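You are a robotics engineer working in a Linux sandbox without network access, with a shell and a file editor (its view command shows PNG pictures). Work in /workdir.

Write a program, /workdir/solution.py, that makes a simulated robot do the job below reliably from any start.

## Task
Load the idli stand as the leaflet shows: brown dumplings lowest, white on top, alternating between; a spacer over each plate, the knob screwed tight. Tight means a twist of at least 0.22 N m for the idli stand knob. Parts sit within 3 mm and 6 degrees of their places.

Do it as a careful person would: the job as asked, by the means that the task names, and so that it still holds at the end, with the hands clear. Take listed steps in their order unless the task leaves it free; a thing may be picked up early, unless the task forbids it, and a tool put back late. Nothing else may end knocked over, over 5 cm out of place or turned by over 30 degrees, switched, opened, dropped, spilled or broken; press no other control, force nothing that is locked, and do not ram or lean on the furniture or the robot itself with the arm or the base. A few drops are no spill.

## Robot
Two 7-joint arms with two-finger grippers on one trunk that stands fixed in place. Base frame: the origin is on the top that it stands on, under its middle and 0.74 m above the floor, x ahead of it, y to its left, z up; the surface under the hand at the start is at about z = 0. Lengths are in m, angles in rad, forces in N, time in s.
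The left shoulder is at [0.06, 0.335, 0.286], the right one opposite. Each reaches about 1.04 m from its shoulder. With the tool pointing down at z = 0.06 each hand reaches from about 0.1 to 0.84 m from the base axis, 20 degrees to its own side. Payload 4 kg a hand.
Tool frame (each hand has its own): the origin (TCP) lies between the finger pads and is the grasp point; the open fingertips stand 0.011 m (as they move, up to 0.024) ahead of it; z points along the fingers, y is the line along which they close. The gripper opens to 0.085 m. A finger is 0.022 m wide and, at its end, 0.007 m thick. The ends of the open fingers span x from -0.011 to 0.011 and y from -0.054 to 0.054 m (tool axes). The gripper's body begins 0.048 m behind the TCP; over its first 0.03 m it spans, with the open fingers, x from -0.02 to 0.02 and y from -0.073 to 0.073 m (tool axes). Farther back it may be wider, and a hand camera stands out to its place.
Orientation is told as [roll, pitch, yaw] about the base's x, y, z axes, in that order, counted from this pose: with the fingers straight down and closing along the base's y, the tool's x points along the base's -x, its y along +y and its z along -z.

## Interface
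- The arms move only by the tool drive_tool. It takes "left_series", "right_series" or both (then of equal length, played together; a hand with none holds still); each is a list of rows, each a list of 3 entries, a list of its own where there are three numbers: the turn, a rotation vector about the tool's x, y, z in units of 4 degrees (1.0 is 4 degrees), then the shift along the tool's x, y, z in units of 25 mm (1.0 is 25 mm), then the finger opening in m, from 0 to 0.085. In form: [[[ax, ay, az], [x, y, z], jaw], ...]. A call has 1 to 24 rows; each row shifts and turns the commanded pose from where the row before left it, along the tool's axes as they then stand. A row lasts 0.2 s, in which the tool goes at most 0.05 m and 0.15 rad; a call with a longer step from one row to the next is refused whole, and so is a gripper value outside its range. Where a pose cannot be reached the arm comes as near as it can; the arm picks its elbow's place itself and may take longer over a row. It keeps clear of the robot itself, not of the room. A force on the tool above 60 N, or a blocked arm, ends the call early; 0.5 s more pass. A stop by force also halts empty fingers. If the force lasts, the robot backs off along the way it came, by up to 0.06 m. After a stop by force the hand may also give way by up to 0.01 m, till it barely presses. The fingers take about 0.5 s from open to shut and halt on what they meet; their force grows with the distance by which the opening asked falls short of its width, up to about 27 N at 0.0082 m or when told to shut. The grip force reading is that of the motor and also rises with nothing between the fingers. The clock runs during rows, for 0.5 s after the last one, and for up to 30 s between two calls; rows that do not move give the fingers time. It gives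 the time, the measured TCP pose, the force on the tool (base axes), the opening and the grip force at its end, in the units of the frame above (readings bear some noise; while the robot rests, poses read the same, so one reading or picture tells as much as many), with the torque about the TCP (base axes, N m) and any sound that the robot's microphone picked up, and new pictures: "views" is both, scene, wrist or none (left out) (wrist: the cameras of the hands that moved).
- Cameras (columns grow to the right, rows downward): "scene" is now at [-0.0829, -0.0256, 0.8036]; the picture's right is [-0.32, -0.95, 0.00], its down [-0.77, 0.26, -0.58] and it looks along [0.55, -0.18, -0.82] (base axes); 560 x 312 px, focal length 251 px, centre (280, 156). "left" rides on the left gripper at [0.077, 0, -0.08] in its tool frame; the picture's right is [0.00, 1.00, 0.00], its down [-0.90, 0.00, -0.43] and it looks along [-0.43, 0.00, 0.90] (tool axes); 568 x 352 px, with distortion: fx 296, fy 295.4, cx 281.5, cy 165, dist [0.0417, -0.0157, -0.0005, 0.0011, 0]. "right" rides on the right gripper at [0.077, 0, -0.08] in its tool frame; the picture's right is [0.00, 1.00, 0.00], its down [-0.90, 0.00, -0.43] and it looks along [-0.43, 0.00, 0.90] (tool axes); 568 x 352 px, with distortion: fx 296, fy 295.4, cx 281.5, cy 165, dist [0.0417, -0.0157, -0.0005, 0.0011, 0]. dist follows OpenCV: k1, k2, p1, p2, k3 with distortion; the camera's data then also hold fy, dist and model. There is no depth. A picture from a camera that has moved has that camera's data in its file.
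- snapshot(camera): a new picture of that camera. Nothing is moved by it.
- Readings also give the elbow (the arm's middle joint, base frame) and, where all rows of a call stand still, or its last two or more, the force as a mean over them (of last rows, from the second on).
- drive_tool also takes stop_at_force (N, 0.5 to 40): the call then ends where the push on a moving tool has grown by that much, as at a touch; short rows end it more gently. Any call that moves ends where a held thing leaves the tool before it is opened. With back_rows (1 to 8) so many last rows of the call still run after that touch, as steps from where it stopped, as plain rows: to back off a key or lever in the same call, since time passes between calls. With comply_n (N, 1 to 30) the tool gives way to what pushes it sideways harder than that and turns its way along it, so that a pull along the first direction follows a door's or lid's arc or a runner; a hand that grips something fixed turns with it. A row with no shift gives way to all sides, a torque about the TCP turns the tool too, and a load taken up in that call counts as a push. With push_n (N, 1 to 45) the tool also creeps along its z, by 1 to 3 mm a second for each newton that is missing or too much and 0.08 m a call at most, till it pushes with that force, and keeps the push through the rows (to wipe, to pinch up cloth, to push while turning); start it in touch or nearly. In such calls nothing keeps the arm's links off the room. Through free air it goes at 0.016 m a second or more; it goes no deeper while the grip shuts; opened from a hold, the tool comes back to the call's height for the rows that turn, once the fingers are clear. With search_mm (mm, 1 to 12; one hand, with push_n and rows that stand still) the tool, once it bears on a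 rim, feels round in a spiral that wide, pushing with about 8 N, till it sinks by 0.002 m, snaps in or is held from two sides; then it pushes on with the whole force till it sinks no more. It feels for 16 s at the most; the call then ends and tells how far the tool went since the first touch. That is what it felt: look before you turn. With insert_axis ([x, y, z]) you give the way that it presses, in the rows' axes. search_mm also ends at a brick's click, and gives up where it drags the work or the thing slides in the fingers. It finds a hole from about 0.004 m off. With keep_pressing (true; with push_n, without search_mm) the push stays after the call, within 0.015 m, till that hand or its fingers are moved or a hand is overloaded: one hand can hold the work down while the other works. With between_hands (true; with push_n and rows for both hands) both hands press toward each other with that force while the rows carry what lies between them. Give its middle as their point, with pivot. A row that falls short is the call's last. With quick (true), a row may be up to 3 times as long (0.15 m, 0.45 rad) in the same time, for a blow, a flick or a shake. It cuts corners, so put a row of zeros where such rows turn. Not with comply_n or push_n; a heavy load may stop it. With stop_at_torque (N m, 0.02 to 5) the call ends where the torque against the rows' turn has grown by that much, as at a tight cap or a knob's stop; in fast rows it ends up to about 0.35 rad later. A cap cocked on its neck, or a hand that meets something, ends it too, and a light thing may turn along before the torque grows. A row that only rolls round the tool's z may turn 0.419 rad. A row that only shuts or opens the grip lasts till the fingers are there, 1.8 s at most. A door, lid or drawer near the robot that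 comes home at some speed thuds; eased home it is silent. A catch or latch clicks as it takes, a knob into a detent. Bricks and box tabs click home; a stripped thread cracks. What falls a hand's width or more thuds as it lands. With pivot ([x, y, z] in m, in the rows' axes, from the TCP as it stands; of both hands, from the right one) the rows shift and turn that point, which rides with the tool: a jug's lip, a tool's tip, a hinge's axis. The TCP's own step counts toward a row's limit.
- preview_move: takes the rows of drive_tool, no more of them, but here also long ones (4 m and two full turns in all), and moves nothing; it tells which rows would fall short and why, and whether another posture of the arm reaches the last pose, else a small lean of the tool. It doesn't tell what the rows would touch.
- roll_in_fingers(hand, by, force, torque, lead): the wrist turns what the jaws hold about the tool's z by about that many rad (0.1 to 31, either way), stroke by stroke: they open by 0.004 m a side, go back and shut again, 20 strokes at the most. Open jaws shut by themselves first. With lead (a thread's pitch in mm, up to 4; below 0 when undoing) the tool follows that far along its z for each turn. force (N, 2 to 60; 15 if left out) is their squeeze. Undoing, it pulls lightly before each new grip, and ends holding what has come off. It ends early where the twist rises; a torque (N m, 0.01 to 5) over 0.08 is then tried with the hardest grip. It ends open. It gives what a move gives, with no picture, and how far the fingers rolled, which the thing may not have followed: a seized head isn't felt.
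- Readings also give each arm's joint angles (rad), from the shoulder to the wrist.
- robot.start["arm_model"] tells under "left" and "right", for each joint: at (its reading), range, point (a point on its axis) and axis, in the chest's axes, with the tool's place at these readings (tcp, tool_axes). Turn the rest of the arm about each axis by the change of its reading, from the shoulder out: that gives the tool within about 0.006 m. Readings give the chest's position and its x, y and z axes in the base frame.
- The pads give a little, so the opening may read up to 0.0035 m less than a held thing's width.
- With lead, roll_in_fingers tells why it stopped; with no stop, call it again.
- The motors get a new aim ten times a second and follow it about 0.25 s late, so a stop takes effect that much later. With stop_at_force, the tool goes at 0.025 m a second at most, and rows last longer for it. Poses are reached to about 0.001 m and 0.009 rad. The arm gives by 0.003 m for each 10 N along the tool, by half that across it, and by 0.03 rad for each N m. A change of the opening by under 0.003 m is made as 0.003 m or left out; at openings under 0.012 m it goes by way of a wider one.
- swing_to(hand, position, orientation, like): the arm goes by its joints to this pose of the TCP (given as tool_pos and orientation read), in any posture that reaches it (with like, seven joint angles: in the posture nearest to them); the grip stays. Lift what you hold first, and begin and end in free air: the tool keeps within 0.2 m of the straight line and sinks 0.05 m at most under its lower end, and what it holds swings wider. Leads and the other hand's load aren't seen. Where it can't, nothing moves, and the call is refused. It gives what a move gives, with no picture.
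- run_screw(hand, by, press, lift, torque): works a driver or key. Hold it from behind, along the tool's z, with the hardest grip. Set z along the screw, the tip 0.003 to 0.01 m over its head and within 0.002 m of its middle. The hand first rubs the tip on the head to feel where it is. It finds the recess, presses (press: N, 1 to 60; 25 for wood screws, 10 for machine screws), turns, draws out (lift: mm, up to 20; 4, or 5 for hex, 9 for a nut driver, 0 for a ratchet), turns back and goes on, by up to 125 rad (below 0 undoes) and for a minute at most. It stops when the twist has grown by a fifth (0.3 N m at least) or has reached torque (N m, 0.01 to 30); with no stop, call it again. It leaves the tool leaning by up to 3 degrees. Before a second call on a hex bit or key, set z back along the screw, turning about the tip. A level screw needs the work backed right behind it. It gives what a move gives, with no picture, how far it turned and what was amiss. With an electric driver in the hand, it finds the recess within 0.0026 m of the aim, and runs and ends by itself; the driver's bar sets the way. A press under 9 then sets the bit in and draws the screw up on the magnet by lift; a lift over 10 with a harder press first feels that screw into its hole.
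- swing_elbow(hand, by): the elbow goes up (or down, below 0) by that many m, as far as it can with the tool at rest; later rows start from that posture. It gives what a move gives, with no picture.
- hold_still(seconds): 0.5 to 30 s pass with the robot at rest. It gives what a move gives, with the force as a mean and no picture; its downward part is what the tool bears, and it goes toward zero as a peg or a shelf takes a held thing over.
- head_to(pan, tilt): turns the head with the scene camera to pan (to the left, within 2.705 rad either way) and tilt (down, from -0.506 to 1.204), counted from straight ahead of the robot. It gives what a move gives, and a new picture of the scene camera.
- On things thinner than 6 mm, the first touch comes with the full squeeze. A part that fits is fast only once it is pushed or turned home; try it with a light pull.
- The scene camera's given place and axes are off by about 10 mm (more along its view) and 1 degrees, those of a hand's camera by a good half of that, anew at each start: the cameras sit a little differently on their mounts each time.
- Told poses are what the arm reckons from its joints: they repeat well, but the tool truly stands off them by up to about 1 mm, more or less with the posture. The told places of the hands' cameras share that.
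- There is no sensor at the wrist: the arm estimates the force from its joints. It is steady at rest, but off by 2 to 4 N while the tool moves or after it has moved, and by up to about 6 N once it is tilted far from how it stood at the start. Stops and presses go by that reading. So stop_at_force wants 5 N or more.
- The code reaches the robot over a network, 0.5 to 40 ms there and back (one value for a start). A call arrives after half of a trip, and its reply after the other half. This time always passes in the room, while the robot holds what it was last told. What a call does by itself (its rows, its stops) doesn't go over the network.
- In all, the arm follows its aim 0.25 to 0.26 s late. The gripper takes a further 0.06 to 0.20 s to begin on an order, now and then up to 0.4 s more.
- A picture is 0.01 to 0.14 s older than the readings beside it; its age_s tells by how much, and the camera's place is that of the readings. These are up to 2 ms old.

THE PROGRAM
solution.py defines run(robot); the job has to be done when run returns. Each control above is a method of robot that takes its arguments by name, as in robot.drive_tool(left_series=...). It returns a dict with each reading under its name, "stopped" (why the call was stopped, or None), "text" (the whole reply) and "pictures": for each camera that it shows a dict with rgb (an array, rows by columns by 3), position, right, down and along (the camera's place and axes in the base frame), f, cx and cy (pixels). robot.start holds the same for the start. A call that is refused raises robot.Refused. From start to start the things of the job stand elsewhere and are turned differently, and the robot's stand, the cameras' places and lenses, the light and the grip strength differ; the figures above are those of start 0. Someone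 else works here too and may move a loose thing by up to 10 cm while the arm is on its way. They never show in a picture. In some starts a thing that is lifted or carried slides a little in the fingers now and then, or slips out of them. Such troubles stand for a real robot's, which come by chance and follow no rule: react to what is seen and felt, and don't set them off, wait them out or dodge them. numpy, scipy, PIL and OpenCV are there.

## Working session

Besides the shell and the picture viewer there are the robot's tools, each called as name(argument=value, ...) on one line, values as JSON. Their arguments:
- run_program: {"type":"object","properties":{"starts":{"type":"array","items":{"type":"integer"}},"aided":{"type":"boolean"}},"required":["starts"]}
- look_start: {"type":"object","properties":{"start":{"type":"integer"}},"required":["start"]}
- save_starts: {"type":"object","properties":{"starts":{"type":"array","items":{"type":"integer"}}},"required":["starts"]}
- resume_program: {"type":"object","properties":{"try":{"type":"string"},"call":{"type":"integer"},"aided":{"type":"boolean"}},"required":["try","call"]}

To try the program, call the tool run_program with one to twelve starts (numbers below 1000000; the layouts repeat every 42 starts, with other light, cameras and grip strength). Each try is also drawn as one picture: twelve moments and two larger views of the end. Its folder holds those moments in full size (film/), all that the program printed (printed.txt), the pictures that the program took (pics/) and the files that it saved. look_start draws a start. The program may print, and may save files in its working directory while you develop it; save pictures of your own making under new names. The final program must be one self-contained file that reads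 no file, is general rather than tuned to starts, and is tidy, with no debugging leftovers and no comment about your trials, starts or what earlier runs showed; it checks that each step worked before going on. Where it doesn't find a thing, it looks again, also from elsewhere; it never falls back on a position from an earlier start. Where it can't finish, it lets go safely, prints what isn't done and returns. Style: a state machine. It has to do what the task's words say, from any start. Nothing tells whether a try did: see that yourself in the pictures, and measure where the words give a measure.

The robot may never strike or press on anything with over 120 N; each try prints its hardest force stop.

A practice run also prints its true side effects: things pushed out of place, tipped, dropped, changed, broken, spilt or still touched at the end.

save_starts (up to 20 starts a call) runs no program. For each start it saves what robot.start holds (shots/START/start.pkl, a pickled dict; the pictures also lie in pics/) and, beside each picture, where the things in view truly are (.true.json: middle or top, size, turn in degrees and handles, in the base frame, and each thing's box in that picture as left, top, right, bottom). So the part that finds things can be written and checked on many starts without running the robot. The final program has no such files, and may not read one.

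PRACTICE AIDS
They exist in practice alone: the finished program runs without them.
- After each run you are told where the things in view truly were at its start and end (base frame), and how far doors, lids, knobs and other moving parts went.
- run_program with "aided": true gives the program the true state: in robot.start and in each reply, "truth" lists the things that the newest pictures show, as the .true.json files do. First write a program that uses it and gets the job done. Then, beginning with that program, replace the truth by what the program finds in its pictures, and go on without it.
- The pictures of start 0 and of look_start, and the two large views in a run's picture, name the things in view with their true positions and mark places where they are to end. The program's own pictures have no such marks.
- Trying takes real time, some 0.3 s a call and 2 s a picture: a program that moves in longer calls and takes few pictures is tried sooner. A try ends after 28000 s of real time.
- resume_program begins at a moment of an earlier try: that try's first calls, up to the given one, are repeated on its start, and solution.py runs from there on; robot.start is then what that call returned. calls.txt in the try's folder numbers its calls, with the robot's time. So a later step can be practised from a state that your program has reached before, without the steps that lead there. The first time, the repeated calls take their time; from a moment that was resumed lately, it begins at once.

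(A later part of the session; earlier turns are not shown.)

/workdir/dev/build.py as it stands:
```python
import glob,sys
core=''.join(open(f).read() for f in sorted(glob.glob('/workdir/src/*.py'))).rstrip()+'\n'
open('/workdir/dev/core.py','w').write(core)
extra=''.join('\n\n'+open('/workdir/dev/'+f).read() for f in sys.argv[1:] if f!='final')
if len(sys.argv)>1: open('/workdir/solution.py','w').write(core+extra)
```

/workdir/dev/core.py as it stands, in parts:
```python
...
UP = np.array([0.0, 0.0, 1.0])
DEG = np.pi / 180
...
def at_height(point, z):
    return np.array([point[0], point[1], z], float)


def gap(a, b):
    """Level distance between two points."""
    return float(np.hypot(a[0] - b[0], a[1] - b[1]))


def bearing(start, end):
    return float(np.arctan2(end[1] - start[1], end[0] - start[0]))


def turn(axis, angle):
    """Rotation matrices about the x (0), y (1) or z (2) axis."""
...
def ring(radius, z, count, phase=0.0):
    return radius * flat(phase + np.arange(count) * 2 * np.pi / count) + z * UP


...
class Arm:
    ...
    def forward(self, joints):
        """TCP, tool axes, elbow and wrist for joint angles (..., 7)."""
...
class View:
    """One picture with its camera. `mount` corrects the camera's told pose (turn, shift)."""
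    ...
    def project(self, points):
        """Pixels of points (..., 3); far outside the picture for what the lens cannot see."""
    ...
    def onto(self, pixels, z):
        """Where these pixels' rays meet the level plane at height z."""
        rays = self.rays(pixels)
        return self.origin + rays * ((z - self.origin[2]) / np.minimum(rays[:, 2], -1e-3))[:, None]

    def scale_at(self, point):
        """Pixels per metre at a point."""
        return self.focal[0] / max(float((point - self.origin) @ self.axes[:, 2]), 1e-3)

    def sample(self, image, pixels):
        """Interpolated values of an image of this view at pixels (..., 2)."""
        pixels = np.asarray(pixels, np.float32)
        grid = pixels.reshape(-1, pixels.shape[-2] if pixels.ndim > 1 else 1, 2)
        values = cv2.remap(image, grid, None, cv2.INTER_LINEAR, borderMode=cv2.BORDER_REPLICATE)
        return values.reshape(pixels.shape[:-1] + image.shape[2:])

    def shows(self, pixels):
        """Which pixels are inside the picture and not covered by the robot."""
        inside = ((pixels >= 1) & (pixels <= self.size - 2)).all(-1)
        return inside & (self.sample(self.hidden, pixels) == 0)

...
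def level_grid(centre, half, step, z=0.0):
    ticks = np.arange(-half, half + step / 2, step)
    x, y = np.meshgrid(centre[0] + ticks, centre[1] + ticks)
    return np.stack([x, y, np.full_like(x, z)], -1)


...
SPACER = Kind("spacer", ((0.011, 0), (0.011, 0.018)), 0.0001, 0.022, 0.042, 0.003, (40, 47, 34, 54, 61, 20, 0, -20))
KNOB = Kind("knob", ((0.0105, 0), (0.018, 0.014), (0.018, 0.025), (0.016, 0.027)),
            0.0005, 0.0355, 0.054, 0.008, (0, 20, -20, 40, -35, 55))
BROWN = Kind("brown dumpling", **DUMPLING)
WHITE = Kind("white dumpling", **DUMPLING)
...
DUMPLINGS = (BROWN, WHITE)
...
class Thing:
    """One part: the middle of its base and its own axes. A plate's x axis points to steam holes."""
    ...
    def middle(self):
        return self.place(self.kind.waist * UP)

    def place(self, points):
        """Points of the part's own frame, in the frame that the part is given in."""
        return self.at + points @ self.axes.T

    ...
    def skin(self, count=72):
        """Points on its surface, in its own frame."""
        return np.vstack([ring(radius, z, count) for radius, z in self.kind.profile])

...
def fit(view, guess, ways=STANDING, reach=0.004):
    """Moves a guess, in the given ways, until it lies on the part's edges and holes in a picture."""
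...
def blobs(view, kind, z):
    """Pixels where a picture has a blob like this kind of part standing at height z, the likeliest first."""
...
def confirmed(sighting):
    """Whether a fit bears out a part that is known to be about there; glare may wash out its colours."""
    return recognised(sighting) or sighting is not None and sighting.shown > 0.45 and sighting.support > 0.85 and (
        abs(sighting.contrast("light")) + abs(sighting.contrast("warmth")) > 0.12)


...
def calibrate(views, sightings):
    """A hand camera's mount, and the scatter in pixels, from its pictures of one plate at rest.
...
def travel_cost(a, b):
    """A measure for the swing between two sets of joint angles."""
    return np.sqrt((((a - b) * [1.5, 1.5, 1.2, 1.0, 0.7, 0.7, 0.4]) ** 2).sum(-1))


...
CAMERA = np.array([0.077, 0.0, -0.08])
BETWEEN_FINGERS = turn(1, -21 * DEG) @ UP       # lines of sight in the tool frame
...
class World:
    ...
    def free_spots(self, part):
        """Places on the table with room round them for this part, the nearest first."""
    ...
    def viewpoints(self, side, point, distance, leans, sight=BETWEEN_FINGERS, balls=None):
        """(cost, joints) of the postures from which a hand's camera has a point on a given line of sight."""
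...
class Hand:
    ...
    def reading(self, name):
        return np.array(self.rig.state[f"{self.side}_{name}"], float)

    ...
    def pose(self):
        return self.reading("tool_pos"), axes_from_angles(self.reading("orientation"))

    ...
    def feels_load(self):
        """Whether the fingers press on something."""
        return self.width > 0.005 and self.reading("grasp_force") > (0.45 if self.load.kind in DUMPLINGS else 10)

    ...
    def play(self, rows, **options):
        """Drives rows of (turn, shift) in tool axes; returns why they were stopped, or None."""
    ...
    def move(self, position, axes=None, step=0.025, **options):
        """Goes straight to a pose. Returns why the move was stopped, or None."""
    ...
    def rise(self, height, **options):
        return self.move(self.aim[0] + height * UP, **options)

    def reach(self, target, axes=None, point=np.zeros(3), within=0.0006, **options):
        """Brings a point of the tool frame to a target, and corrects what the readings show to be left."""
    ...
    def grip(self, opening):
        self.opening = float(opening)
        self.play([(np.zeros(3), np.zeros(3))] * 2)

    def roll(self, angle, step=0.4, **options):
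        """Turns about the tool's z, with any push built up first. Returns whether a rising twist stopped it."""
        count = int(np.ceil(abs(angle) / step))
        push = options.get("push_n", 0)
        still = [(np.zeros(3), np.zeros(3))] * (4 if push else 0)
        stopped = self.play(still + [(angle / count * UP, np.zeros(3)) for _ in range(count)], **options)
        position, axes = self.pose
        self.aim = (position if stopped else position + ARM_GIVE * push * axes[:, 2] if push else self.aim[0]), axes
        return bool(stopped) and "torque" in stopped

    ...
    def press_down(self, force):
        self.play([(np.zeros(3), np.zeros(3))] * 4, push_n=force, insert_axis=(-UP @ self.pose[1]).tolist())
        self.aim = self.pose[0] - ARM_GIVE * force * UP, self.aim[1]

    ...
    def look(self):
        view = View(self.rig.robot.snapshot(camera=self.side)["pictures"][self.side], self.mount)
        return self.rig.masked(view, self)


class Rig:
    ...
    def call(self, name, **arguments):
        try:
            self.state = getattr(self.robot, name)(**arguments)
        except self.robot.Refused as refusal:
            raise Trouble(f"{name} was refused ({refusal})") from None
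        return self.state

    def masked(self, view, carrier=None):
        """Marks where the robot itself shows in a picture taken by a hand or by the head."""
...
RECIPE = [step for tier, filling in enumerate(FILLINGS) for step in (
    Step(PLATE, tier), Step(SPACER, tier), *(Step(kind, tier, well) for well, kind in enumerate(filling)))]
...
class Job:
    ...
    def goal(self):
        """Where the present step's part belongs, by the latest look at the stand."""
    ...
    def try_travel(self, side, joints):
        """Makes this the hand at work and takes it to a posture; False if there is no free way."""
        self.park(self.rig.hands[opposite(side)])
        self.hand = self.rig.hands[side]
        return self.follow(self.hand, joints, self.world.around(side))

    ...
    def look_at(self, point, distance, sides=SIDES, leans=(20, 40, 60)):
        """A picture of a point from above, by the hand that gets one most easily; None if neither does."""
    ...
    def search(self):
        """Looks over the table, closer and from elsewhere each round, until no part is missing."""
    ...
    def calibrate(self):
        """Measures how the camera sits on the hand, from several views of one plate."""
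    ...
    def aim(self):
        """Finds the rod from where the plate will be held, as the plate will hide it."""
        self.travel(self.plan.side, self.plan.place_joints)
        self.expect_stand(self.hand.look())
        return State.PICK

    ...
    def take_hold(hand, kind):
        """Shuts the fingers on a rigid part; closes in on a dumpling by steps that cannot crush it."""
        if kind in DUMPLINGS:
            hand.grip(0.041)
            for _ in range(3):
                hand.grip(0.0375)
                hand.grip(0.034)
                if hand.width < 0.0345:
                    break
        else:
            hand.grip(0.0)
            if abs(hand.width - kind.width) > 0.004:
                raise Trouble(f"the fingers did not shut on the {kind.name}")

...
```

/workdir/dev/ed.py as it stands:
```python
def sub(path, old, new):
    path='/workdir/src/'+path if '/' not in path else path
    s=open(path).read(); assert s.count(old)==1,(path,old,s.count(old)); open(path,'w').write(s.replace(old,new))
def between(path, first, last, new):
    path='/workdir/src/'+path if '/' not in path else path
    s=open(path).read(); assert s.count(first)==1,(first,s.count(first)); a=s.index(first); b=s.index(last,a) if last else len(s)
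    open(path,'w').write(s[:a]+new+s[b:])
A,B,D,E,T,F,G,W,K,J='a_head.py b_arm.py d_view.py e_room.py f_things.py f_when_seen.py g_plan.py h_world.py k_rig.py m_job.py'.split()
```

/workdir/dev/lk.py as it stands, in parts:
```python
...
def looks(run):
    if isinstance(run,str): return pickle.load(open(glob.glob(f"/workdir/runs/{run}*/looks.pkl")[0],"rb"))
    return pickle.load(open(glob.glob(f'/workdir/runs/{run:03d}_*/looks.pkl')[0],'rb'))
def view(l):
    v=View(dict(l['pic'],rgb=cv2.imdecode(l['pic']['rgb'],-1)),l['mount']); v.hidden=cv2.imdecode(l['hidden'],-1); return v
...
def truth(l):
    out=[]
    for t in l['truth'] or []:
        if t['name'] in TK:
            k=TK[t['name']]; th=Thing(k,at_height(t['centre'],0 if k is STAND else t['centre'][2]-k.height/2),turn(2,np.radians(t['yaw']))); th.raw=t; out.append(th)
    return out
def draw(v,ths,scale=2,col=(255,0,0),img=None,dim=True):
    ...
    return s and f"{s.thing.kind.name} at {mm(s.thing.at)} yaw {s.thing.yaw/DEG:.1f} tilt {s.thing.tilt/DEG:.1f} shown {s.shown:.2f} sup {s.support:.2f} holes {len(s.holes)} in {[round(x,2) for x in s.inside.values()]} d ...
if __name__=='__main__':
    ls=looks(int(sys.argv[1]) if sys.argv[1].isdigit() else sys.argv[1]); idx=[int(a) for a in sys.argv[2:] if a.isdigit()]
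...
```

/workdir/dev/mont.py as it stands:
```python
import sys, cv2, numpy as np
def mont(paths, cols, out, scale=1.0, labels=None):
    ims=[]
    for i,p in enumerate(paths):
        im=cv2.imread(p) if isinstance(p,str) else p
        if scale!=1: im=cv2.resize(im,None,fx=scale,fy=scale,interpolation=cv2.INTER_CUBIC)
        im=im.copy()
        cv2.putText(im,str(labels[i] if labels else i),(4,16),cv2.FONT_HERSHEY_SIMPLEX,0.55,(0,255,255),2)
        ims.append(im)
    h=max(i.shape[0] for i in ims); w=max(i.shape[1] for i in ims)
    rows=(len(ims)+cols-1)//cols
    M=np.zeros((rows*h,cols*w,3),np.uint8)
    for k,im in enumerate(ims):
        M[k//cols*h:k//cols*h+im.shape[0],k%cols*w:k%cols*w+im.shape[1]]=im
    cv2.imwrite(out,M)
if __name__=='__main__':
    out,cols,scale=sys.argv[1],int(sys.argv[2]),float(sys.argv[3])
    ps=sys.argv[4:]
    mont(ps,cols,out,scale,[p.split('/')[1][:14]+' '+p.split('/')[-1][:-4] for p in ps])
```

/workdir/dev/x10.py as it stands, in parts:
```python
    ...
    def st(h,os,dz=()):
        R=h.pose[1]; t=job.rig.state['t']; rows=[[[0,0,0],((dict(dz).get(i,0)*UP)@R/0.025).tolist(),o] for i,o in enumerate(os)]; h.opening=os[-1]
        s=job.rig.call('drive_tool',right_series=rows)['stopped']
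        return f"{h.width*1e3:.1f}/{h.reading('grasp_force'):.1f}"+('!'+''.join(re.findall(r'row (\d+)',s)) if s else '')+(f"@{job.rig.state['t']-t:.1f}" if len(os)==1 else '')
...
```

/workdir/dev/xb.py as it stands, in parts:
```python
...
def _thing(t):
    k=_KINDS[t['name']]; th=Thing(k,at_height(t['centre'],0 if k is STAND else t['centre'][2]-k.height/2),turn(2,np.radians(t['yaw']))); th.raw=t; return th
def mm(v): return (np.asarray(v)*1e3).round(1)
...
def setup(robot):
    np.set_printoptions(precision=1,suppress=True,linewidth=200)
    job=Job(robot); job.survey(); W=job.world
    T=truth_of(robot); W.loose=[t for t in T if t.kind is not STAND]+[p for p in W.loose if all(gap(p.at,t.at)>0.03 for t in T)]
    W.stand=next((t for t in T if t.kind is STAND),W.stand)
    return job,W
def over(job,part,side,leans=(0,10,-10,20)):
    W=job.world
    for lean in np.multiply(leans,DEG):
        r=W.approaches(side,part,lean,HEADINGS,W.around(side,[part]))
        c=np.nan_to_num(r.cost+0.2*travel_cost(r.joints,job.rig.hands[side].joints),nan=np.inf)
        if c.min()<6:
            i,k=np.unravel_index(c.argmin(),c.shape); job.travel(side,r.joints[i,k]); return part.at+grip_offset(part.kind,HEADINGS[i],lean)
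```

View /workdir/dev/m1.png

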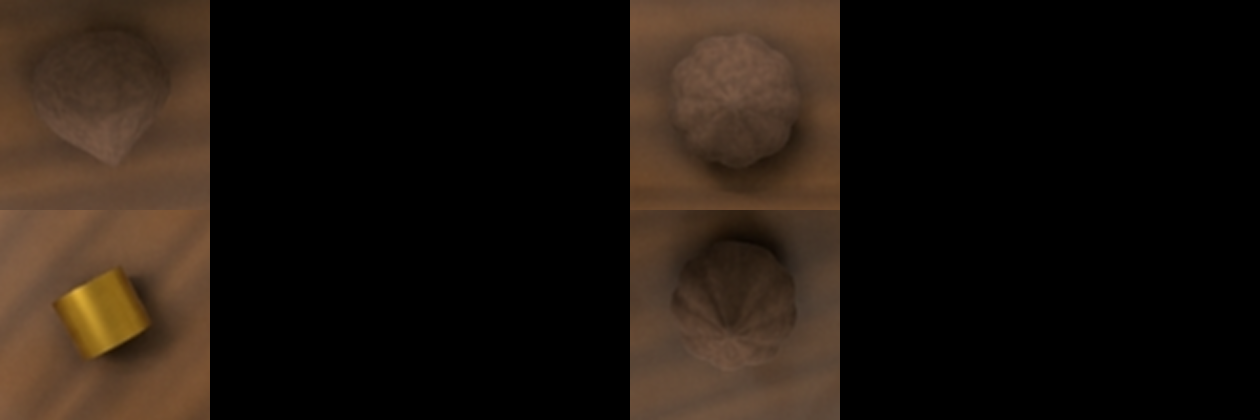

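```bash
cd /workdir/dev; python3 - <<'E'
from ed import *
between(J,"        if kind in DUMPLINGS:\n            hand.grip(0.041)","        else:\n            hand.grip(0.0)","""        if kind in DUMPLINGS:
            for opening in (0.034, 0.034, 0.033):
                hand.grip(0.041)
                hand.grip(0.0375)
                if hand.squeeze(opening):
                    break
""")
sub(K,"    def roll(self, angle,",'''    def squeeze(self, opening):
        """Closes on something soft and gives the fingers time to come to rest; whether they then feel it."""
        self.opening = opening
        forces = []
        for count in (8, 2, 2, 2, 2):
            forces = [] if self.play([STILL] * count) else forces + [self.reading("grasp_force")]
            if len(forces) > 1 and SOFT_HOLD < max(forces) and max(forces[-2:]) < 4:
                return True
        return False

    def roll(self, angle,''')
sub(K,"of push\n","of push\nSOFT_HOLD = 0.45            # N of grip force that empty fingers at rest do not read\nSTILL = (np.zeros(3), np.zeros(3))\n")
sub(K,"self.play([(np.zeros(3), np.zeros(3))] * 2)","self.play([STILL] * 2)")
sub(K,"still = [(np.zeros(3), np.zeros(3))] * (4","still = [STILL] * (4")
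sub(K,"self.play([(np.zeros(3), np.zeros(3))] * 4, push","self.play([STILL] * 4, push")
sub(K,"(0.45 if self.load","(SOFT_HOLD if self.load")
E
cat > x8.py <<'E'
import re,pickle
def run(robot):
    log=open('log.txt','w',buffering=1); job,W=setup(robot); side='right'; looks=[]
    class P: pass
    job.plan=P(); job.plan.side=side; job.calibrate(); h=job.hand
    def snap(tag):
        r=robot.snapshot(camera=side); v=job.rig.masked(View(r['pictures'][side],h.mount),h)
        looks.append(dict(pic=dict(v.picture,rgb=cv2.imencode('.png',v.rgb)[1]),pose=h.pose,width=h.width,side=side,mount=h.mount,truth=r['truth'],state=tag,done=0,hidden=cv2.imencode('.png',v.hidden)[1],load=None,things=[]))
        pickle.dump(looks,open('looks.pkl','wb'))
        return [_thing(t) for t in r['truth'] if t['name'] in _KINDS], v
    job.search(); K=[p for p in W.loose if p.kind is KNOB]
    parts=K[:1]+[p for p in W.loose if p.kind in DUMPLINGS]+[p for p in W.loose if p.kind is SPACER]; placed=[]
    for n,p in enumerate(parts):
      try:
        k=p.kind; mode=('turn','turn','fling')[n%3]; g=over(job,p,side,(-30,-20,-10,0,20) if mode=='turn' else (0,10,20))
        if g is None: continue
        s=fit(h.look(),p,reach=0.007)
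        if not confirmed(s): print(n,'gone',file=log); continue
        g=g+s.thing.at-p.at
        h.opening=k.clear; h.reach(g+0.03*UP); h.reach(g,step=0.008); job.take_hold(h,k)
        h.aim=h.pose; h.rise(0.10,step=0.015); W.loose.remove(p)
        height=(0.04,0.08,0.12,0.18)[n%4]; goal=None
        for pt in W.free_spots(Thing(BROWN,np.array([0.45,-0.1,0])))[:120:3]:
            t=Thing(k,pt); W.hover=lambda _:max(height,0.09)
            g=over(job,t,side,((70,60,50) if mode=='turn' else (0,10))); del W.hover
            if g is not None: goal=t; break
        h.move(g+height*UP); w=f"{h.width*1e3:.1f}/{h.reading('grasp_force'):.1f}"
        if mode=='fling':
            h.move(h.aim[0]+(0,0.08,0)); R=h.pose[1]; o=h.opening
            job.rig.call('drive_tool',right_series=[[[0,0,0],(np.array([0,-0.035,0])@R/0.025).tolist(),o if i<1 else 0.06] for i in range(4)]); h.aim=h.pose
        h.grip(0.085); h.rise(0.12)
        v=job.look_at(goal.at,0.33,[side],(20,40)); T,v=snap(f'{n} drop')
        T=[t for t in T if t.kind is k and all(gap(t.at,q.at)>0.01 for q in W.loose)]
        if k is KNOB: T=[Thing(k,v.onto([px],0.015)[0]) for px in blobs(v,KNOB,0)]
        t=min(T,key=lambda t:gap(t.at,goal.at)) if T else goal
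        if gap(t.at,goal.at)>0.25: t=goal
        W.loose.append(Thing(k,at_height(t.at,0))); mid=at_height(t.at,0.012)
        job.look_at(mid,0.17,[side],(20,))
        T=[x for x in snap(f'{n} top')[0] if x.kind is k and gap(x.at,mid)<0.02]
        print(n,k.name,'h',height,mode,w,'rolled',mm(t.at-goal.at)[:2],[(x.raw['centre'][2],x.raw['tilt'],x.raw['yaw']) for x in T],file=log)
        O=sorted(W.viewpoints(side,mid,0.20,(-25,-15,60)),key=lambda o:o[0]+0.3*travel_cost(o[1],h.joints))
        eye=lambda j:(lambda p,a:(p+a@CAMERA-mid)[:2])(*h.arm.forward(j)[:2])
        for i in range(2):
            if not O: break
            j=O[0][1]; a=eye(j); O=[o for o in O if eye(o[1])@a<0.3*a@a]
            if job.try_travel(side,j): snap(f'{n} side')
      except Trouble as e: print(n,'trouble',e,file=log); h.aim=h.pose; h.grip(0.085); h.rise(0.08)
E
cd ..; python3 dev/build.py xb.py x8.py
```

```text
(no output)
```

run_program(starts=[7,2], aided=true)

```text
start 7: the program ran to its end; ended at 651 s after 372 calls; force stops 0; side effects: none; picture: runs/041_start7/film.png
truly, at the start (base frame, m): idli stand foot middle [0.357, 0.189, 0.081], turned -171.0 degrees; idli plate middle [0.225, 0.401, 0.013], turned -89.0 degrees; brass spacer middle [-0.005, 0.121, 0.009], turned 167.0 degrees; ragi dumpling middle [0.256, -0.007, 0.021], turned -84.0 degrees; ragi dumpling middle [0.331, -0.068, 0.021], turned -47.0 degrees; ragi dumpling middle [0.405, -0.129, 0.021], turned -10.0 degrees; ragi dumpling middle [0.276, -0.21, 0.021], turned 27.0 degrees; idli plate middle [0.42, 0.38, 0.013], turned -70.0 degrees; brass spacer middle [0.124, 0.107, 0.009], turned 66.0 degrees; ragi dumpling middle [0.392, 0.007, 0.021], turned 64.0 degrees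; rice dumpling middle [0.263, -0.074, 0.021], turned 101.0 degrees; ragi dumpling middle [0.337, -0.135, 0.021], turned 138.0 degrees; rice dumpling middle [0.411, -0.197, 0.021], turned 175.0 degrees; idli plate middle [0.184, 0.666, 0.013], turned -101.0 degrees; brass spacer middle [0.173, 0.043, 0.009], turned 159.0 degrees; rice dumpling middle [0.324, 0.0, 0.021], turned -148.0 degrees
truly, at the end (base frame, m): idli stand foot middle [0.357, 0.189, 0.081], turned -171.0 degrees; idli plate middle [0.225, 0.401, 0.013], turned -89.0 degrees; ragi dumpling middle [0.524, -0.143, 0.013], turned 46.0 degrees; ragi dumpling middle [0.266, -0.213, 0.021], turned 0.0 degrees; idli plate middle [0.42, 0.38, 0.013], turned -70.0 degrees; brass spacer middle [0.124, 0.107, 0.009], turned 66.0 degrees; ragi dumpling middle [0.437, -0.26, 0.017], turned 14.0 degrees; rice dumpling middle [0.377, 0.115, 0.017], turned 113.0 degrees; ragi dumpling middle [0.354, -0.148, 0.021], turned 131.0 degrees; idli plate middle [0.184, 0.666, 0.013], turned -101.0 degrees; brass spacer middle [0.301, -0.47, 0.009], turned -57.0 degrees; rice dumpling middle [0.375, -0.038, 0.021], turned -145.0 degrees; rice dumpling middle [0.64, -0.249, 0.017], turned 79.0 degrees; rice dumpling middle [0.587, -0.43, 0.013], turned 102.0 degrees; idli stand knob middle [0.554, -0.098, 0.015], turned -95.0 degrees; dumpling tray middle [0.334, -0.102, 0.005], turned -84.0 degrees

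start 2: the program ran to its end; ended at 807 s after 423 calls; force stops 0; side effects: idli spacer2 on the floor; picture: runs/041_start2/film.png
truly, at the start (base frame, m): idli stand foot middle [0.357, 0.129, 0.081], turned -96.0 degrees; idli plate middle [0.266, 0.371, 0.013], turned -88.0 degrees; brass spacer middle [0.214, 0.168, 0.009], turned 59.0 degrees; ragi dumpling middle [0.333, -0.04, 0.021], turned -83.0 degrees; ragi dumpling middle [0.409, -0.098, 0.021], turned -46.0 degrees; ragi dumpling middle [0.485, -0.157, 0.021], turned -9.0 degrees; ragi dumpling middle [0.359, -0.242, 0.021], turned 28.0 degrees; idli plate middle [0.47, 0.33, 0.013], turned -70.0 degrees; brass spacer middle [0.257, 0.049, 0.009], turned -88.0 degrees; ragi dumpling middle [0.468, -0.022, 0.021], turned 65.0 degrees; rice dumpling middle [0.342, -0.107, 0.021], turned 102.0 degrees; ragi dumpling middle [0.418, -0.166, 0.021], turned 139.0 degrees; rice dumpling middle [0.494, -0.224, 0.021], turned 176.0 degrees; idli plate middle [0.295, 0.633, 0.013], turned 159.0 degrees; brass spacer middle [0.15, 0.051, 0.009], turned 4.0 degrees; rice dumpling middle [0.4, -0.031, 0.021], turned -147.0 degrees
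truly, at the end (base frame, m): idli stand foot middle [0.357, 0.129, 0.081], turned -96.0 degrees; idli plate middle [0.266, 0.371, 0.013], turned -88.0 degrees; ragi dumpling middle [0.552, -0.187, 0.017], turned 27.0 degrees; ragi dumpling middle [0.612, -0.093, 0.013], turned -133.0 degrees; ragi dumpling middle [0.677, -0.166, 0.017], turned 59.0 degrees; ragi dumpling middle [0.617, -0.306, 0.017], turned -68.0 degrees; idli plate middle [0.47, 0.33, 0.013], turned -70.0 degrees; ragi dumpling middle [0.221, -0.078, 0.017], turned 110.0 degrees; rice dumpling middle [0.552, -0.364, 0.017], turned 155.0 degrees; ragi dumpling middle [0.233, -0.192, 0.013], turned 151.0 degrees; rice dumpling middle [0.448, -0.344, 0.017], turned 152.0 degrees; idli plate middle [0.295, 0.633, 0.013], turned 159.0 degrees; rice dumpling middle [0.206, -0.223, 0.013], turned -66.0 degrees; rice dumpling middle [0.7, -0.207, 0.019], turned 70.0 degrees; rice dumpling middle [0.35, -0.174, 0.021], turned -73.0 degrees; rice dumpling middle [0.708, -0.325, 0.013], turned 21.0 degrees
```

```bash
cd /workdir; cut -c1-220 runs/041_start7/log.txt runs/041_start2/log.txt
```

```text
0 knob h 0.04 turn 35.7/39.9 rolled [14.4 31.5] []
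1 brown dumpling h 0.08 turn 34.4/0.2 rolled [ 3. -3.] [(0.017, 92, -131.0)]
2 brown dumpling h 0.12 fling 32.9/1.0 rolled [ 29. -26.] [(0.017, 0, -114.0)]
3 brown dumpling h 0.18 turn 33.5/1.1 rolled [-4. -3.] [(0.017, 92, 168.0)]
4 brown dumpling h 0.04 turn 34.1/0.1 rolled [ 74. 167.] [(0.013, 135, 46.0)]
5 brown dumpling h 0.08 fling 33.2/1.8 rolled [-11. -48.] [(0.017, 0, -173.0)]
6 trouble swing_to was refused (it found no way there; nothing moved)
7 trouble swing_to was refused (it found no way there; nothing moved)
8 white dumpling h 0.04 fling 33.2/1.5 rolled [ 1. 34.] [(0.017, 0, 158.0)]
9 trouble the right arm's swing was stopped (stopped (right hand): the held thing left the tool; the commanded pose is now the measured one)
10 white dumpling h 0.12 turn 32.9/1.5 rolled [0. 0.] []
11 white dumpling h 0.18 fling 34.4/1.0 rolled [0. 0.] []
12 white dumpling h 0.04 turn 33.2/1.9 rolled [0. 0.] []
13 spacer h 0.08 turn 22.0/40.6 rolled [76.  6.] [(0.009, 180, 62.0)]
14 gone
15 spacer h 0.18 turn 21.1/41.2 rolled [ -29. -130.] [(0.009, 180, -57.0)]
0 knob h 0.04 turn 35.6/35.7 rolled [ 4.9 50.4] []
1 brown dumpling h 0.08 turn 34.4/0.6 rolled [-48. -27.] [(0.017, 92, 27.0)]
2 brown dumpling h 0.12 fling 33.1/1.3 rolled [-48.  37.] [(0.013, 135, -133.0)]
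3 brown dumpling h 0.18 turn 32.8/1.6 rolled [17. 24.] [(0.017, 92, 59.0)]
4 brown dumpling h 0.04 turn 34.4/0.7 rolled [ 17. -26.] [(0.017, 92, -68.0)]
5 brown dumpling h 0.08 fling 33.1/1.5 rolled [11. 22.] [(0.017, 0, 110.0)]
6 white dumpling h 0.12 turn 34.4/0.7 rolled [ 42. -24.] [(0.017, 92, 155.0)]
7 brown dumpling h 0.18 turn 33.7/1.4 rolled [23. -2.] [(0.013, 135, 151.0)]
8 white dumpling h 0.04 fling 34.0/1.3 rolled [-2. 26.] [(0.017, 0, 152.0)]
9 white dumpling h 0.08 turn 34.4/0.3 rolled [-34.  57.] [(0.013, 135, -66.0)]
10 white dumpling h 0.12 turn 33.1/0.9 rolled [0. 0.] []
11 gone
12 white dumpling h 0.04 turn 33.1/1.5 rolled [0. 0.] []
13 spacer h 0.08 turn 21.6/35.6 rolled [68. 56.] [(0.01, 90, 137.0)]
14 spacer h 0.12 fling 22.0/36.0 rolled [-1. 14.] [(0.009, 0, -161.0)]
15 spacer h 0.18 turn 21.2/36.0 rolled [0. 0.] []
```

```bash
cd /workdir/dev; grep -h -c refused ../runs/03[2-4]*/log.txt | tr '\n' ' '; cat > at0.py <<'E'
from lk import *
def cases():
  for run in ('041_start7','041_start2','038_start5','038_start1'):
    ls=looks(run); log={l.split()[0]:l for l in open(glob.glob(f'/workdir/runs/{run}*/log.txt')[0])}
    for tag,line in log.items():
        L=[l for l in ls if l['state'].split()[0]==tag and 'drop' not in l['state']]
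        if not L or 'trouble' in line: continue
        kind=next(k for k in (BROWN,WHITE,SPACER,KNOB) if k.name in line); V=[view(l) for l in L]
        pos,ax=L[0]['pose']; mid=pos+ax@(CAMERA+0.17*BETWEEN_FINGERS)
        T=[t for l in L for t in truth(l) if t.kind is kind and gap(t.at,mid)<0.01]
        if T or kind is KNOB or run[2]=='1': yield run[-1]+'.'+tag,kind,V,mid,T[0].raw['tilt'] if T else None
def crop(v,p,ths=(),z=1.5):
    c=v.project(p); s=v.scale_at(p)*0.056
    im=draw(v,ths,2,dim=False) if ths else cv2.resize(v.rgb,None,fx=2,fy=2,interpolation=cv2.INTER_CUBIC)
    return cv2.resize(cv2.getRectSubPix(im,(int(2*s),int(2*s)),tuple(map(float,2*c+0.5))),(105,105),interpolation=cv2.INTER_AREA)
def sheet(rows):
    ims=[]
    for name,row in rows:
        while len(row)<3: row.append(np.zeros_like(row[0]))
        im=np.hstack(row); cv2.putText(im,name,(2,12),0,0.45,(0,255,255),1); ims.append(im)
    while len(ims)%4: ims.append(np.zeros_like(ims[0]))
    cv2.imwrite('m1.png',np.vstack([np.hstack(ims[i:i+4]) for i in range(0,len(ims),4)])[...,::-1])
if __name__=='__main__': sheet([(f'{n} {t}',[crop(v,mid) for v in V]) for n,k,V,mid,t in cases() if len(V)>1])
E
python3 at0.py
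```

```text
0 0 0 0 0 0 
```

View /workdir/dev/m1.png

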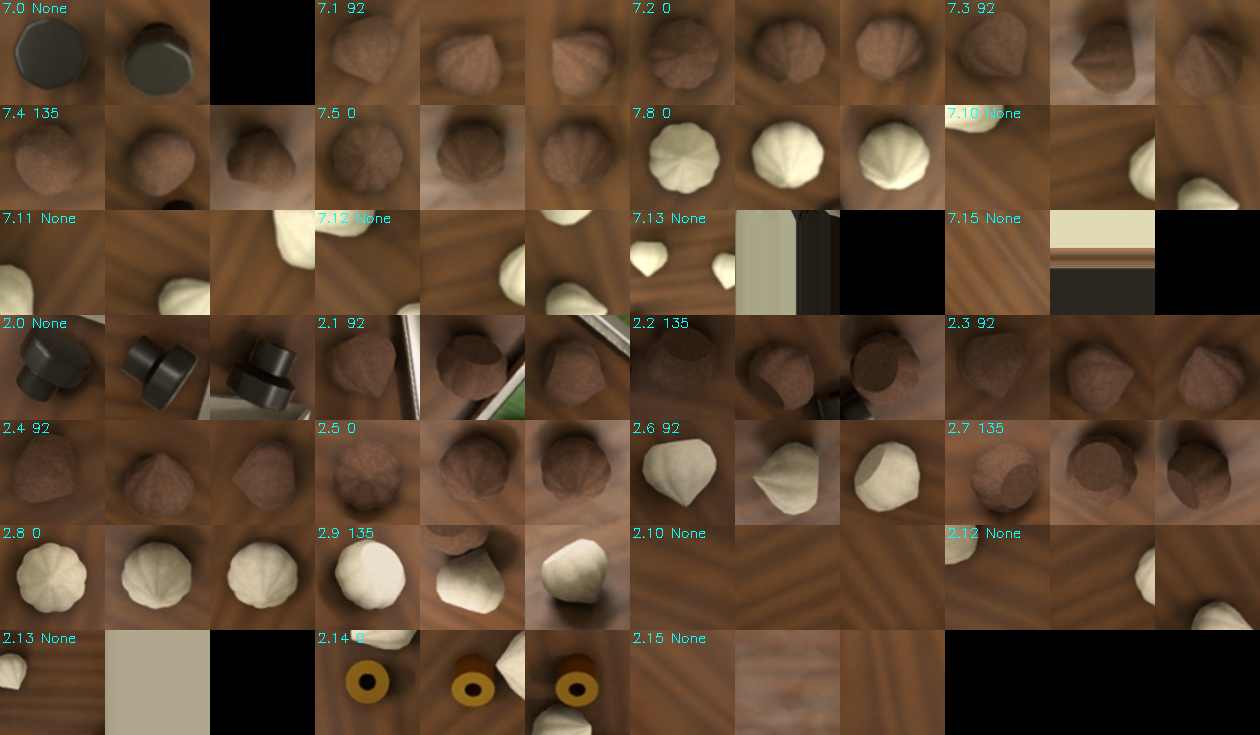

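```bash
cd /workdir/dev; cat > at1.py <<'E'
from at0 import *
import time
TILTS={SPACER:(90,),KNOB:(62,90,180),BROWN:(73,92,135),WHITE:(73,92,135)}
def resting(kind, middle, tilt, heading, floor):
    part = Thing(kind, np.zeros(3), turn(2, heading) @ turn(1, tilt))
    part.at = at_height(middle - part.middle, floor - part.place(part.skin(24))[:, 2].min())
    return part
def along(corners,count):
    corners=np.vstack([corners,corners[:1]]); run=np.r_[0,np.cumsum(np.linalg.norm(np.diff(corners,axis=0),axis=1))]
    s=np.linspace(0,run[-1],count,endpoint=False)
    p=np.c_[np.interp(s,run,corners[:,0]),np.interp(s,run,corners[:,1])]
    t=np.roll(p,1,0)-np.roll(p,-1,0); return p,t[:,::-1]*(1,-1)/np.linalg.norm(t,axis=1,keepdims=True)
def score(v,part,slack=0.005,SAT=0.05,BASE=1):
    p,n=along(cv2.convexHull(v.project(part.place(part.skin(36))).astype(np.float32))[:,0],60)
    if BASE and (v.origin-part.at)@part.axes[:,2]<0:
        q,m=along(v.project(part.place(part.skin(36)[:36])),24); p,n=np.vstack([p,q]),np.vstack([n,m])
    sc=v.scale_at(part.middle); sh=level_grid((0,0),slack*sc,1.0)[...,:2].reshape(-1,1,2)
    g=v.sample(v.grad,p+sh); a=np.linalg.norm(g[...,:3]*n[:,:1]+g[...,3:]*n[:,1:],axis=-1); b=np.linalg.norm(g[...,:3]*n[:,1:]-g[...,3:]*n[:,:1],axis=-1)
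    s=((a-b)/(a+b+SAT)*v.shows(p+sh)).mean(1); return s.max(),sh[s.argmax(),0]
def prep(v):
    c=cv2.GaussianBlur(v.colour,(0,0),0.8); gy,gx=np.gradient(c,axis=(0,1)); g=np.concatenate([gx,gy],-1)/(c[...,:1]+15)
    class G: pass
    v.gx,v.gy=g[...,:3].copy(),g[...,3:].copy(); v.grad='g'; s=v.sample
    v.sample=lambda im,px:np.concatenate([s(v.gx,px),s(v.gy,px)],-1) if isinstance(im,str) else s(im,px)
def att(V,kind,mid,**kw):
    H=[resting(kind,mid,0,0,0)]+[resting(kind,mid,t*DEG,h*DEG,0) for t in TILTS[kind] for h in (range(0,360,15) if t<180 else [0])]
    S=np.array([[score(v,h,**kw)[0] for v in V] for h in H]); return H,S
if __name__=='__main__':
  rows=[]; kw=eval(sys.argv[1]) if len(sys.argv)>1 else {}
  for n,k,V,mid,t in cases():
    if t is None and k is not KNOB: continue
    for v in V: prep(v)
    t0=time.time(); H,S=att(V,k,mid,**kw); m=S.mean(1); i=m.argmax(); j=1+m[1:].argmax(); b=H[i]
    far=[x for x,h in enumerate(H) if h.axes[:,2]@b.axes[:,2]<0.7 and (k is not SPACER or abs(h.axes[:,2]@b.axes[:,2])<0.7)]
    print(n,k.name[:5],t,'->',round(b.tilt/DEG),round(bearing((0,0),b.axes[:,2])/DEG),f'up {m[0]:.2f} other {m[j]:.2f} rival {m[far].max():.2f} | top only up {S[0,0]:.2f} other {S[1:,0].max():.2f}',len(V))
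    row=[]
    for v in V:
        d=score(v,b)[1]; bb=Thing(k,b.at+v.onto([v.project(b.middle)+d],b.middle[2])[0]-b.middle,b.axes); row.append(crop(v,mid,[bb]))
    rows.append((f'{n} {t}',row))
  sheet(rows)
E
python3 at1.py
```

```text
7.0 knob None -> 0 0 up 0.49 other 0.44 rival 0.44 | top only up 0.51 other 0.42 2
7.1 brown 92 -> 92 135 up 0.23 other 0.30 rival 0.26 | top only up 0.22 other 0.26 3
7.2 brown 0 -> 0 0 up 0.32 other 0.28 rival 0.28 | top only up 0.23 other 0.23 3
7.3 brown 92 -> 92 75 up 0.19 other 0.31 rival 0.23 | top only up 0.23 other 0.28 3
7.4 brown 135 -> 135 -90 up 0.26 other 0.29 rival 0.27 | top only up 0.21 other 0.25 3
7.5 brown 0 -> 0 0 up 0.26 other 0.23 rival 0.23 | top only up 0.22 other 0.22 3
7.8 white 0 -> 0 0 up 0.55 other 0.52 rival 0.52 | top only up 0.51 other 0.47 3
2.0 knob None -> 62 75 up 0.23 other 0.32 rival 0.28 | top only up 0.27 other 0.32 3
2.1 brown 92 -> 92 120 up 0.31 other 0.33 rival 0.31 | top only up 0.29 other 0.34 3
2.2 brown 135 -> 135 165 up 0.27 other 0.32 rival 0.30 | top only up 0.21 other 0.25 3
2.3 brown 92 -> 92 150 up 0.24 other 0.31 rival 0.26 | top only up 0.18 other 0.24 3
2.4 brown 92 -> 92 -150 up 0.22 other 0.28 rival 0.26 | top only up 0.19 other 0.26 3
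2.5 brown 0 -> 0 0 up 0.27 other 0.25 rival 0.25 | top only up 0.18 other 0.19 3
2.6 white 92 -> 92 75 up 0.39 other 0.51 rival 0.42 | top only up 0.35 other 0.53 3
2.7 brown 135 -> 135 -135 up 0.30 other 0.32 rival 0.30 | top only up 0.25 other 0.27 3
2.8 white 0 -> 0 0 up 0.55 other 0.54 rival 0.54 | top only up 0.52 other 0.48 3
2.9 white 135 -> 135 15 up 0.39 other 0.49 rival 0.39 | top only up 0.61 other 0.56 3
2.14 space 0 -> 0 0 up 0.65 other 0.37 rival 0.37 | top only up 0.74 other 0.28 3
5.1 brown 73 -> 73 180 up 0.14 other 0.20 rival 0.16 | top only up 0.14 other 0.20 1
5.3 brown 0 -> 73 120 up 0.20 other 0.21 rival 0.21 | top only up 0.20 other 0.21 1
5.4 brown 0 -> 92 15 up 0.20 other 0.21 rival 0.21 | top only up 0.20 other 0.21 1
5.6 brown 0 -> 73 -90 up 0.19 other 0.20 rival 0.20 | top only up 0.19 other 0.20 1
5.11 space 90 -> 90 165 up 0.31 other 0.44 rival 0.40 | top only up 0.31 other 0.44 1
5.12 space 21 -> 0 0 up 0.35 other 0.25 rival 0.25 | top only up 0.35 other 0.25 1
1.0 brown 0 -> 73 -45 up 0.19 other 0.19 rival 0.19 | top only up 0.19 other 0.19 1
1.1 brown 0 -> 0 0 up 0.25 other 0.24 rival 0.24 | top only up 0.25 other 0.24 1
1.2 brown 0 -> 73 -45 up 0.17 other 0.19 rival 0.18 | top only up 0.17 other 0.19 1
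1.4 brown 0 -> 0 0 up 0.19 other 0.18 rival 0.18 | top only up 0.19 other 0.18 1
1.5 white 0 -> 73 -105 up 0.43 other 0.45 rival 0.43 | top only up 0.43 other 0.45 1
1.7 white 0 -> 0 0 up 0.43 other 0.43 rival 0.43 | top only up 0.43 other 0.43 1
1.8 white 0 -> 0 0 up 0.54 other 0.48 rival 0.48 | top only up 0.54 other 0.48 1
1.9 white 0 -> 0 0 up 0.51 other 0.46 rival 0.46 | top only up 0.51 other 0.46 1
1.10 space 180 -> 0 0 up 0.71 other 0.28 rival 0.28 | top only up 0.71 other 0.28 1
1.11 space 0 -> 0 0 up 0.68 other 0.27 rival 0.27 | top only up 0.68 other 0.27 1
1.12 space 0 -> 0 0 up 0.71 other 0.27 rival 0.27 | top only up 0.71 other 0.27 1
```

View /workdir/dev/m1.png

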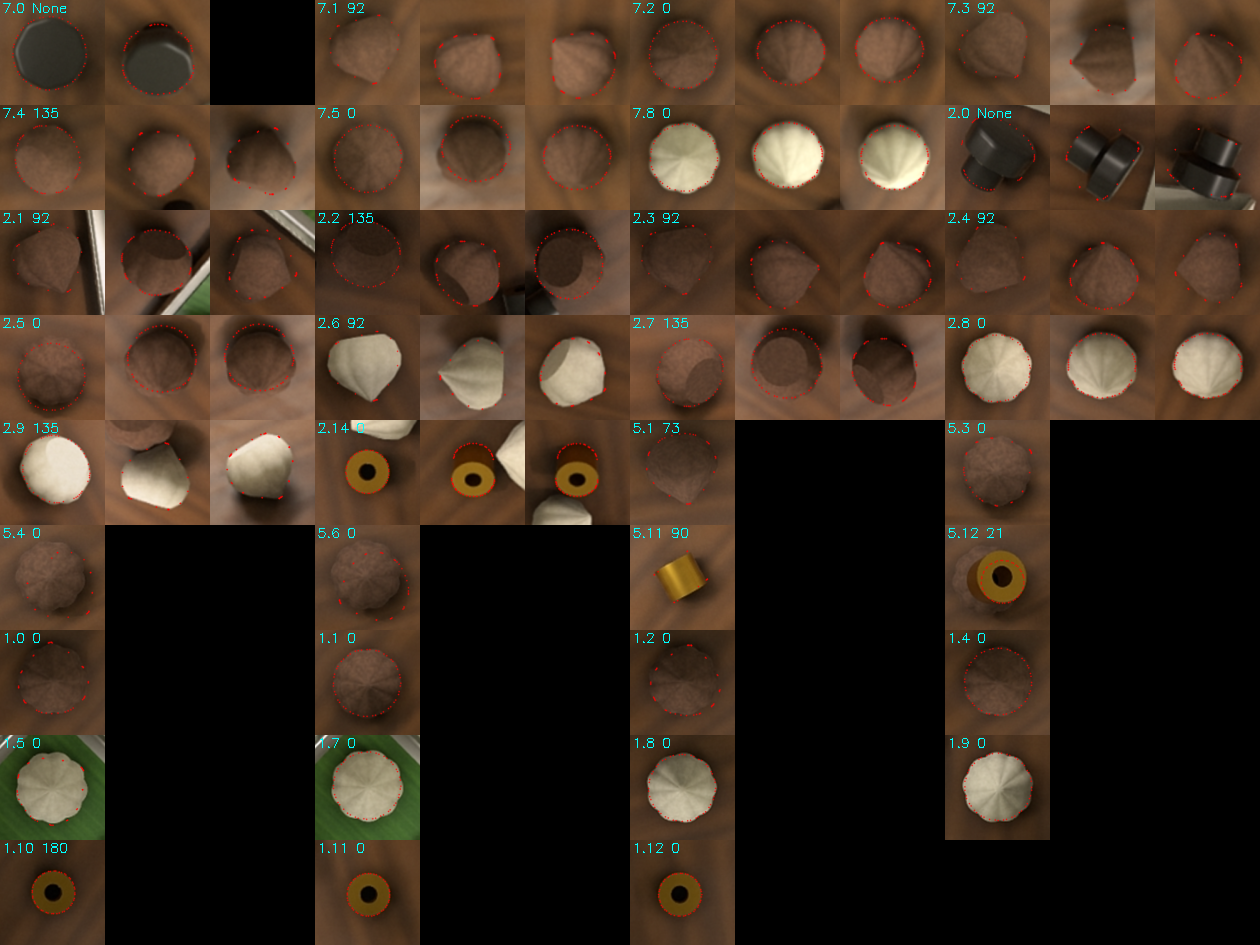

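```bash
cd /workdir/dev; python3 - <<'E'
from ed import *
between('./at1.py',"def score(","def att(",'''def lines(v,part):
    """pixels, normals and weights"""
    skin=part.place(part.skin(36))
    p,n=along(cv2.convexHull(v.project(skin).astype(np.float32))[:,0],60); out=[(p,n)]
    if (v.origin-part.at)@part.axes[:,2]<0: out.append(along(v.project(skin[:36]),24))
    p,n=map(np.vstack,zip(*out)); 
    if part.kind not in DUMPLINGS: return p,n,None,None
    rings=skin.reshape(-1,36,3)[1:]; lo,hi=rings[:-1],rings[1:]
    facing=(np.cross(np.roll(lo,-1,1)-np.roll(lo,1,1),hi-lo)); facing/=np.linalg.norm(facing,axis=-1,keepdims=True)
    eye=v.origin-lo; eye/=np.linalg.norm(eye,axis=-1,keepdims=True); ok=(facing*eye).sum(-1)>0.35
    a,b=v.project(lo[ok]),v.project(hi[ok]); t=(b-a)/np.linalg.norm(b-a,axis=1,keepdims=True)
    return p,n,np.vstack([0.75*a+0.25*b,0.25*a+0.75*b]),np.vstack([t,t])[:,::-1]*(1,-1)
def ev(v,p,n,sh,SAT):
    g=v.sample(v.grad,p+sh); a=np.linalg.norm(g[...,:3]*n[:,:1]+g[...,3:]*n[:,1:],axis=-1); b=np.linalg.norm(g[...,:3]*n[:,1:]-g[...,3:]*n[:,:1],axis=-1)
    return ((a-b)/(a+b+SAT)*v.shows(p+sh))
def score(v,part,slack=0.005,SAT=0.05,S2=0.02,W=1.0):
    p,n,q,m=lines(v,part)
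    sc=v.scale_at(part.middle); sh=level_grid((0,0),slack*sc,1.0)[...,:2].reshape(-1,1,2)
    s=ev(v,p,n,sh,SAT).mean(1)
    if q is not None and len(q): s=s+W*ev(v,q,m,sh,S2).sum(1)/150
    return s.max(),sh[s.argmax(),0]
def prep(v,B=0.8):
    c=cv2.GaussianBlur(v.colour,(0,0),B); gy,gx=np.gradient(c,axis=(0,1)); g=np.concatenate([gx,gy],-1)/(c[...,:1]+15)
    v.gx,v.gy=g[...,:3].copy(),g[...,3:].copy(); v.grad='g'; s=v.sample
    v.sample=lambda im,px:np.concatenate([s(v.gx,px),s(v.gy,px)],-1) if isinstance(im,str) else s(im,px)
''')
sub('./at1.py',"    if t is None and k is not KNOB: continue\n","    if t is None or k not in DUMPLINGS: continue\n")
sub('./at1.py',"""    print(n,k.name[:5],t,'->',round(b.tilt/DEG),round(bearing((0,0),b.axes[:,2])/DEG),f'up {m[0]:.2f} other {m[j]:.2f} rival {m[far].max():.2f} | top only up {S[0,0]:.2f} other {S[1:,0].max():.2f}',len(V))""","""    print(f"{t}>{b.tilt/DEG:.0f}/{bearing((0,0),b.axes[:,2])/DEG:.0f}:{(m[0]-m[j])*100:.0f}({(S[0,0]-S[1:,0].max())*100:.0f})",end=' ')""")
E
for kw in "dict(W=0.5)" "dict(W=1.0)" ; do python3 at1.py "$kw" > /tmp/o$RANDOM.txt & done; wait; for f in /tmp/o[0-9]*.txt; do cat $f; echo; echo; rm $f; done
```

```text
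92>92/135:-17(-15) 0>0/0:8(4) 92>92/75:-28(-23) 135>73/45:-7(-9) 0>0/0:1(3) 0>0/0:4(15) 92>92/120:-12(-21) 135>73/-90:-7(-6) 92>92/150:-16(-11) 92>92/-150:-13(-13) 0>0/0:0(0) 92>92/60:-24(-35) 135>135/-135:-4(-3) 0>0/0:0(8) 135>73/75:-19(-9) 73>73/180:-10(-10) 0>92/90:-1(-1) 0>73/-90:-3(-3) 0>73/-90:-5(-5) 0>0/0:9(9) 0>0/0:13(13) 0>0/0:7(7) 0>0/0:8(8) 0>0/0:4(4) 0>0/0:5(5) 0>0/0:16(16) 0>0/0:15(15) 

92>92/135:-12(-9) 0>0/0:6(3) 92>92/75:-20(-14) 135>73/-150:-4(-7) 0>0/0:2(2) 0>0/0:4(10) 92>92/120:-7(-13) 135>135/180:-5(-4) 92>92/150:-12(-8) 92>92/-150:-9(-10) 0>0/0:1(-1) 92>92/60:-18(-26) 135>135/-135:-3(-3) 0>0/0:1(6) 135>135/15:-10(-1) 73>73/180:-8(-8) 0>73/105:-0(-0) 0>73/-90:-2(-2) 0>73/-90:-4(-4) 0>0/0:5(5) 0>0/0:7(7) 0>0/0:3(3) 0>0/0:4(4) 0>0/0:1(1) 0>0/0:3(3) 0>0/0:10(10) 0>0/0:11(11) 
```

```bash
cd /workdir/dev; cat > at2.py <<'E'
from at0 import *
def pleats(v,part,N=10,full=False):
    z=np.arange(0.015,0.0291,0.002); r=np.interp(z,*np.array(part.kind.profile).T[::-1])
    rings=np.array([ring(a,b,60) for a,b in zip(r,z)]); best=0
    px=v.project(part.place(rings))[None]+level_grid((0,0),0.002*v.scale_at(part.middle),1.0)[...,:2].reshape(-1,1,1,2)
    I=v.sample(v.light,px); ok=v.shows(px)
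    I=(I-ndimage.uniform_filter1d(I,6,axis=-1,mode='wrap'))*ok; I=np.clip(I,-0.03,0.03)
    F=np.abs(np.fft.rfft(I.mean(1),axis=-1))**2
    s=F[:,N]/F[:,3:20].sum(1)
    return F[s.argmax()] if full else s.max()
if __name__=='__main__':
  for n,k,V,mid,t in cases():
    if t is None or k not in DUMPLINGS: continue
    out=[]
    for v in V:
        g=Thing(k,at_height(mid,0)); s=fit(v,g,reach=0.005); out.append(f"{pleats(v,s.thing if s else g):.2f}"+('' if confirmed(s) else '?'))
    print(t,k.name[0],*out,end=' | ')
  print()
  for run in ('034_start1','034_start5','034_start9'):
    R={}
    for l in looks(run):
        if l['state'] not in('pick','check'): continue
        v=view(l); st=RECIPE[l['done']]
        if st.kind not in DUMPLINGS: continue
        T=[t for t in truth(l) if t.kind is st.kind and t.raw['tilt']<3 and v.shows(v.project(t.middle))]
        if not T: continue
        t=min(T,key=lambda t:gap(t.at,l['pose'][0])); s=fit(v,t,reach=0.004)
        if s and gap(t.at,l['pose'][0])<0.03: R.setdefault((l['state'],t.kind.name[0]),[]).append(round(pleats(v,s.thing),2))
    for k,x in R.items(): print(run,k,sorted(x))
E
python3 at2.py | sed 's/np.float[0-9]*(\([0-9.]*\))/\1/g'
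```

```text
92 b 0.15? 0.20? 0.14? | 0 b 0.52 0.61 0.50 | 92 b 0.17? 0.19? 0.14? | 135 b 0.17? 0.19 0.06? | 0 b 0.46 0.26? 0.58 | 0 w 0.38 0.38 0.36 | 92 b 0.26? 0.27 0.18? | 135 b 0.23 0.15? 0.15? | 92 b 0.21? 0.16 0.15? | 92 b 0.16? 0.15 0.15? | 0 b 0.45 0.34 0.22 | 92 w 0.13? 0.12? 0.16 | 135 b 0.11 0.18? 0.18 | 0 w 0.35 0.36 0.41 | 135 w 0.10 0.07? 0.08? | 73 b 0.31? | 0 b 0.44 | 0 b 0.42 | 0 b 0.41 | 0 b 0.45 | 0 b 0.49 | 0 b 0.56 | 0 b 0.56 | 0 w 0.53 | 0 w 0.53 | 0 w 0.62 | 0 w 0.51 | 
034_start1 ('pick', 'b') [0.32, 0.4, 0.41, 0.44, 0.46, 0.46, 0.54, 0.57]
034_start1 ('check', 'b') [0.39, 0.43, 0.47, 0.49, 0.52, 0.56]
034_start1 ('pick', 'w') [0.37, 0.39, 0.52, 0.59]
034_start1 ('check', 'w') [0.42, 0.51]
034_start5 ('pick', 'b') [0.2, 0.29, 0.31, 0.31, 0.35, 0.49]
034_start5 ('check', 'b') [0.42, 0.45, 0.55, 0.58, 0.67, 0.68]
034_start5 ('pick', 'w') [0.31, 0.4, 0.41, 0.41, 0.48, 0.48, 0.52]
034_start5 ('check', 'w') [0.42, 0.43, 0.44, 0.47]
034_start9 ('pick', 'b') [0.21, 0.24, 0.31, 0.36, 0.39, 0.4, 0.49, 0.52, 0.63]
034_start9 ('check', 'b') [0.4, 0.49, 0.55, 0.55, 0.56, 0.61]
034_start9 ('pick', 'w') [0.36, 0.46]
034_start9 ('check', 'w') [0.44]
```

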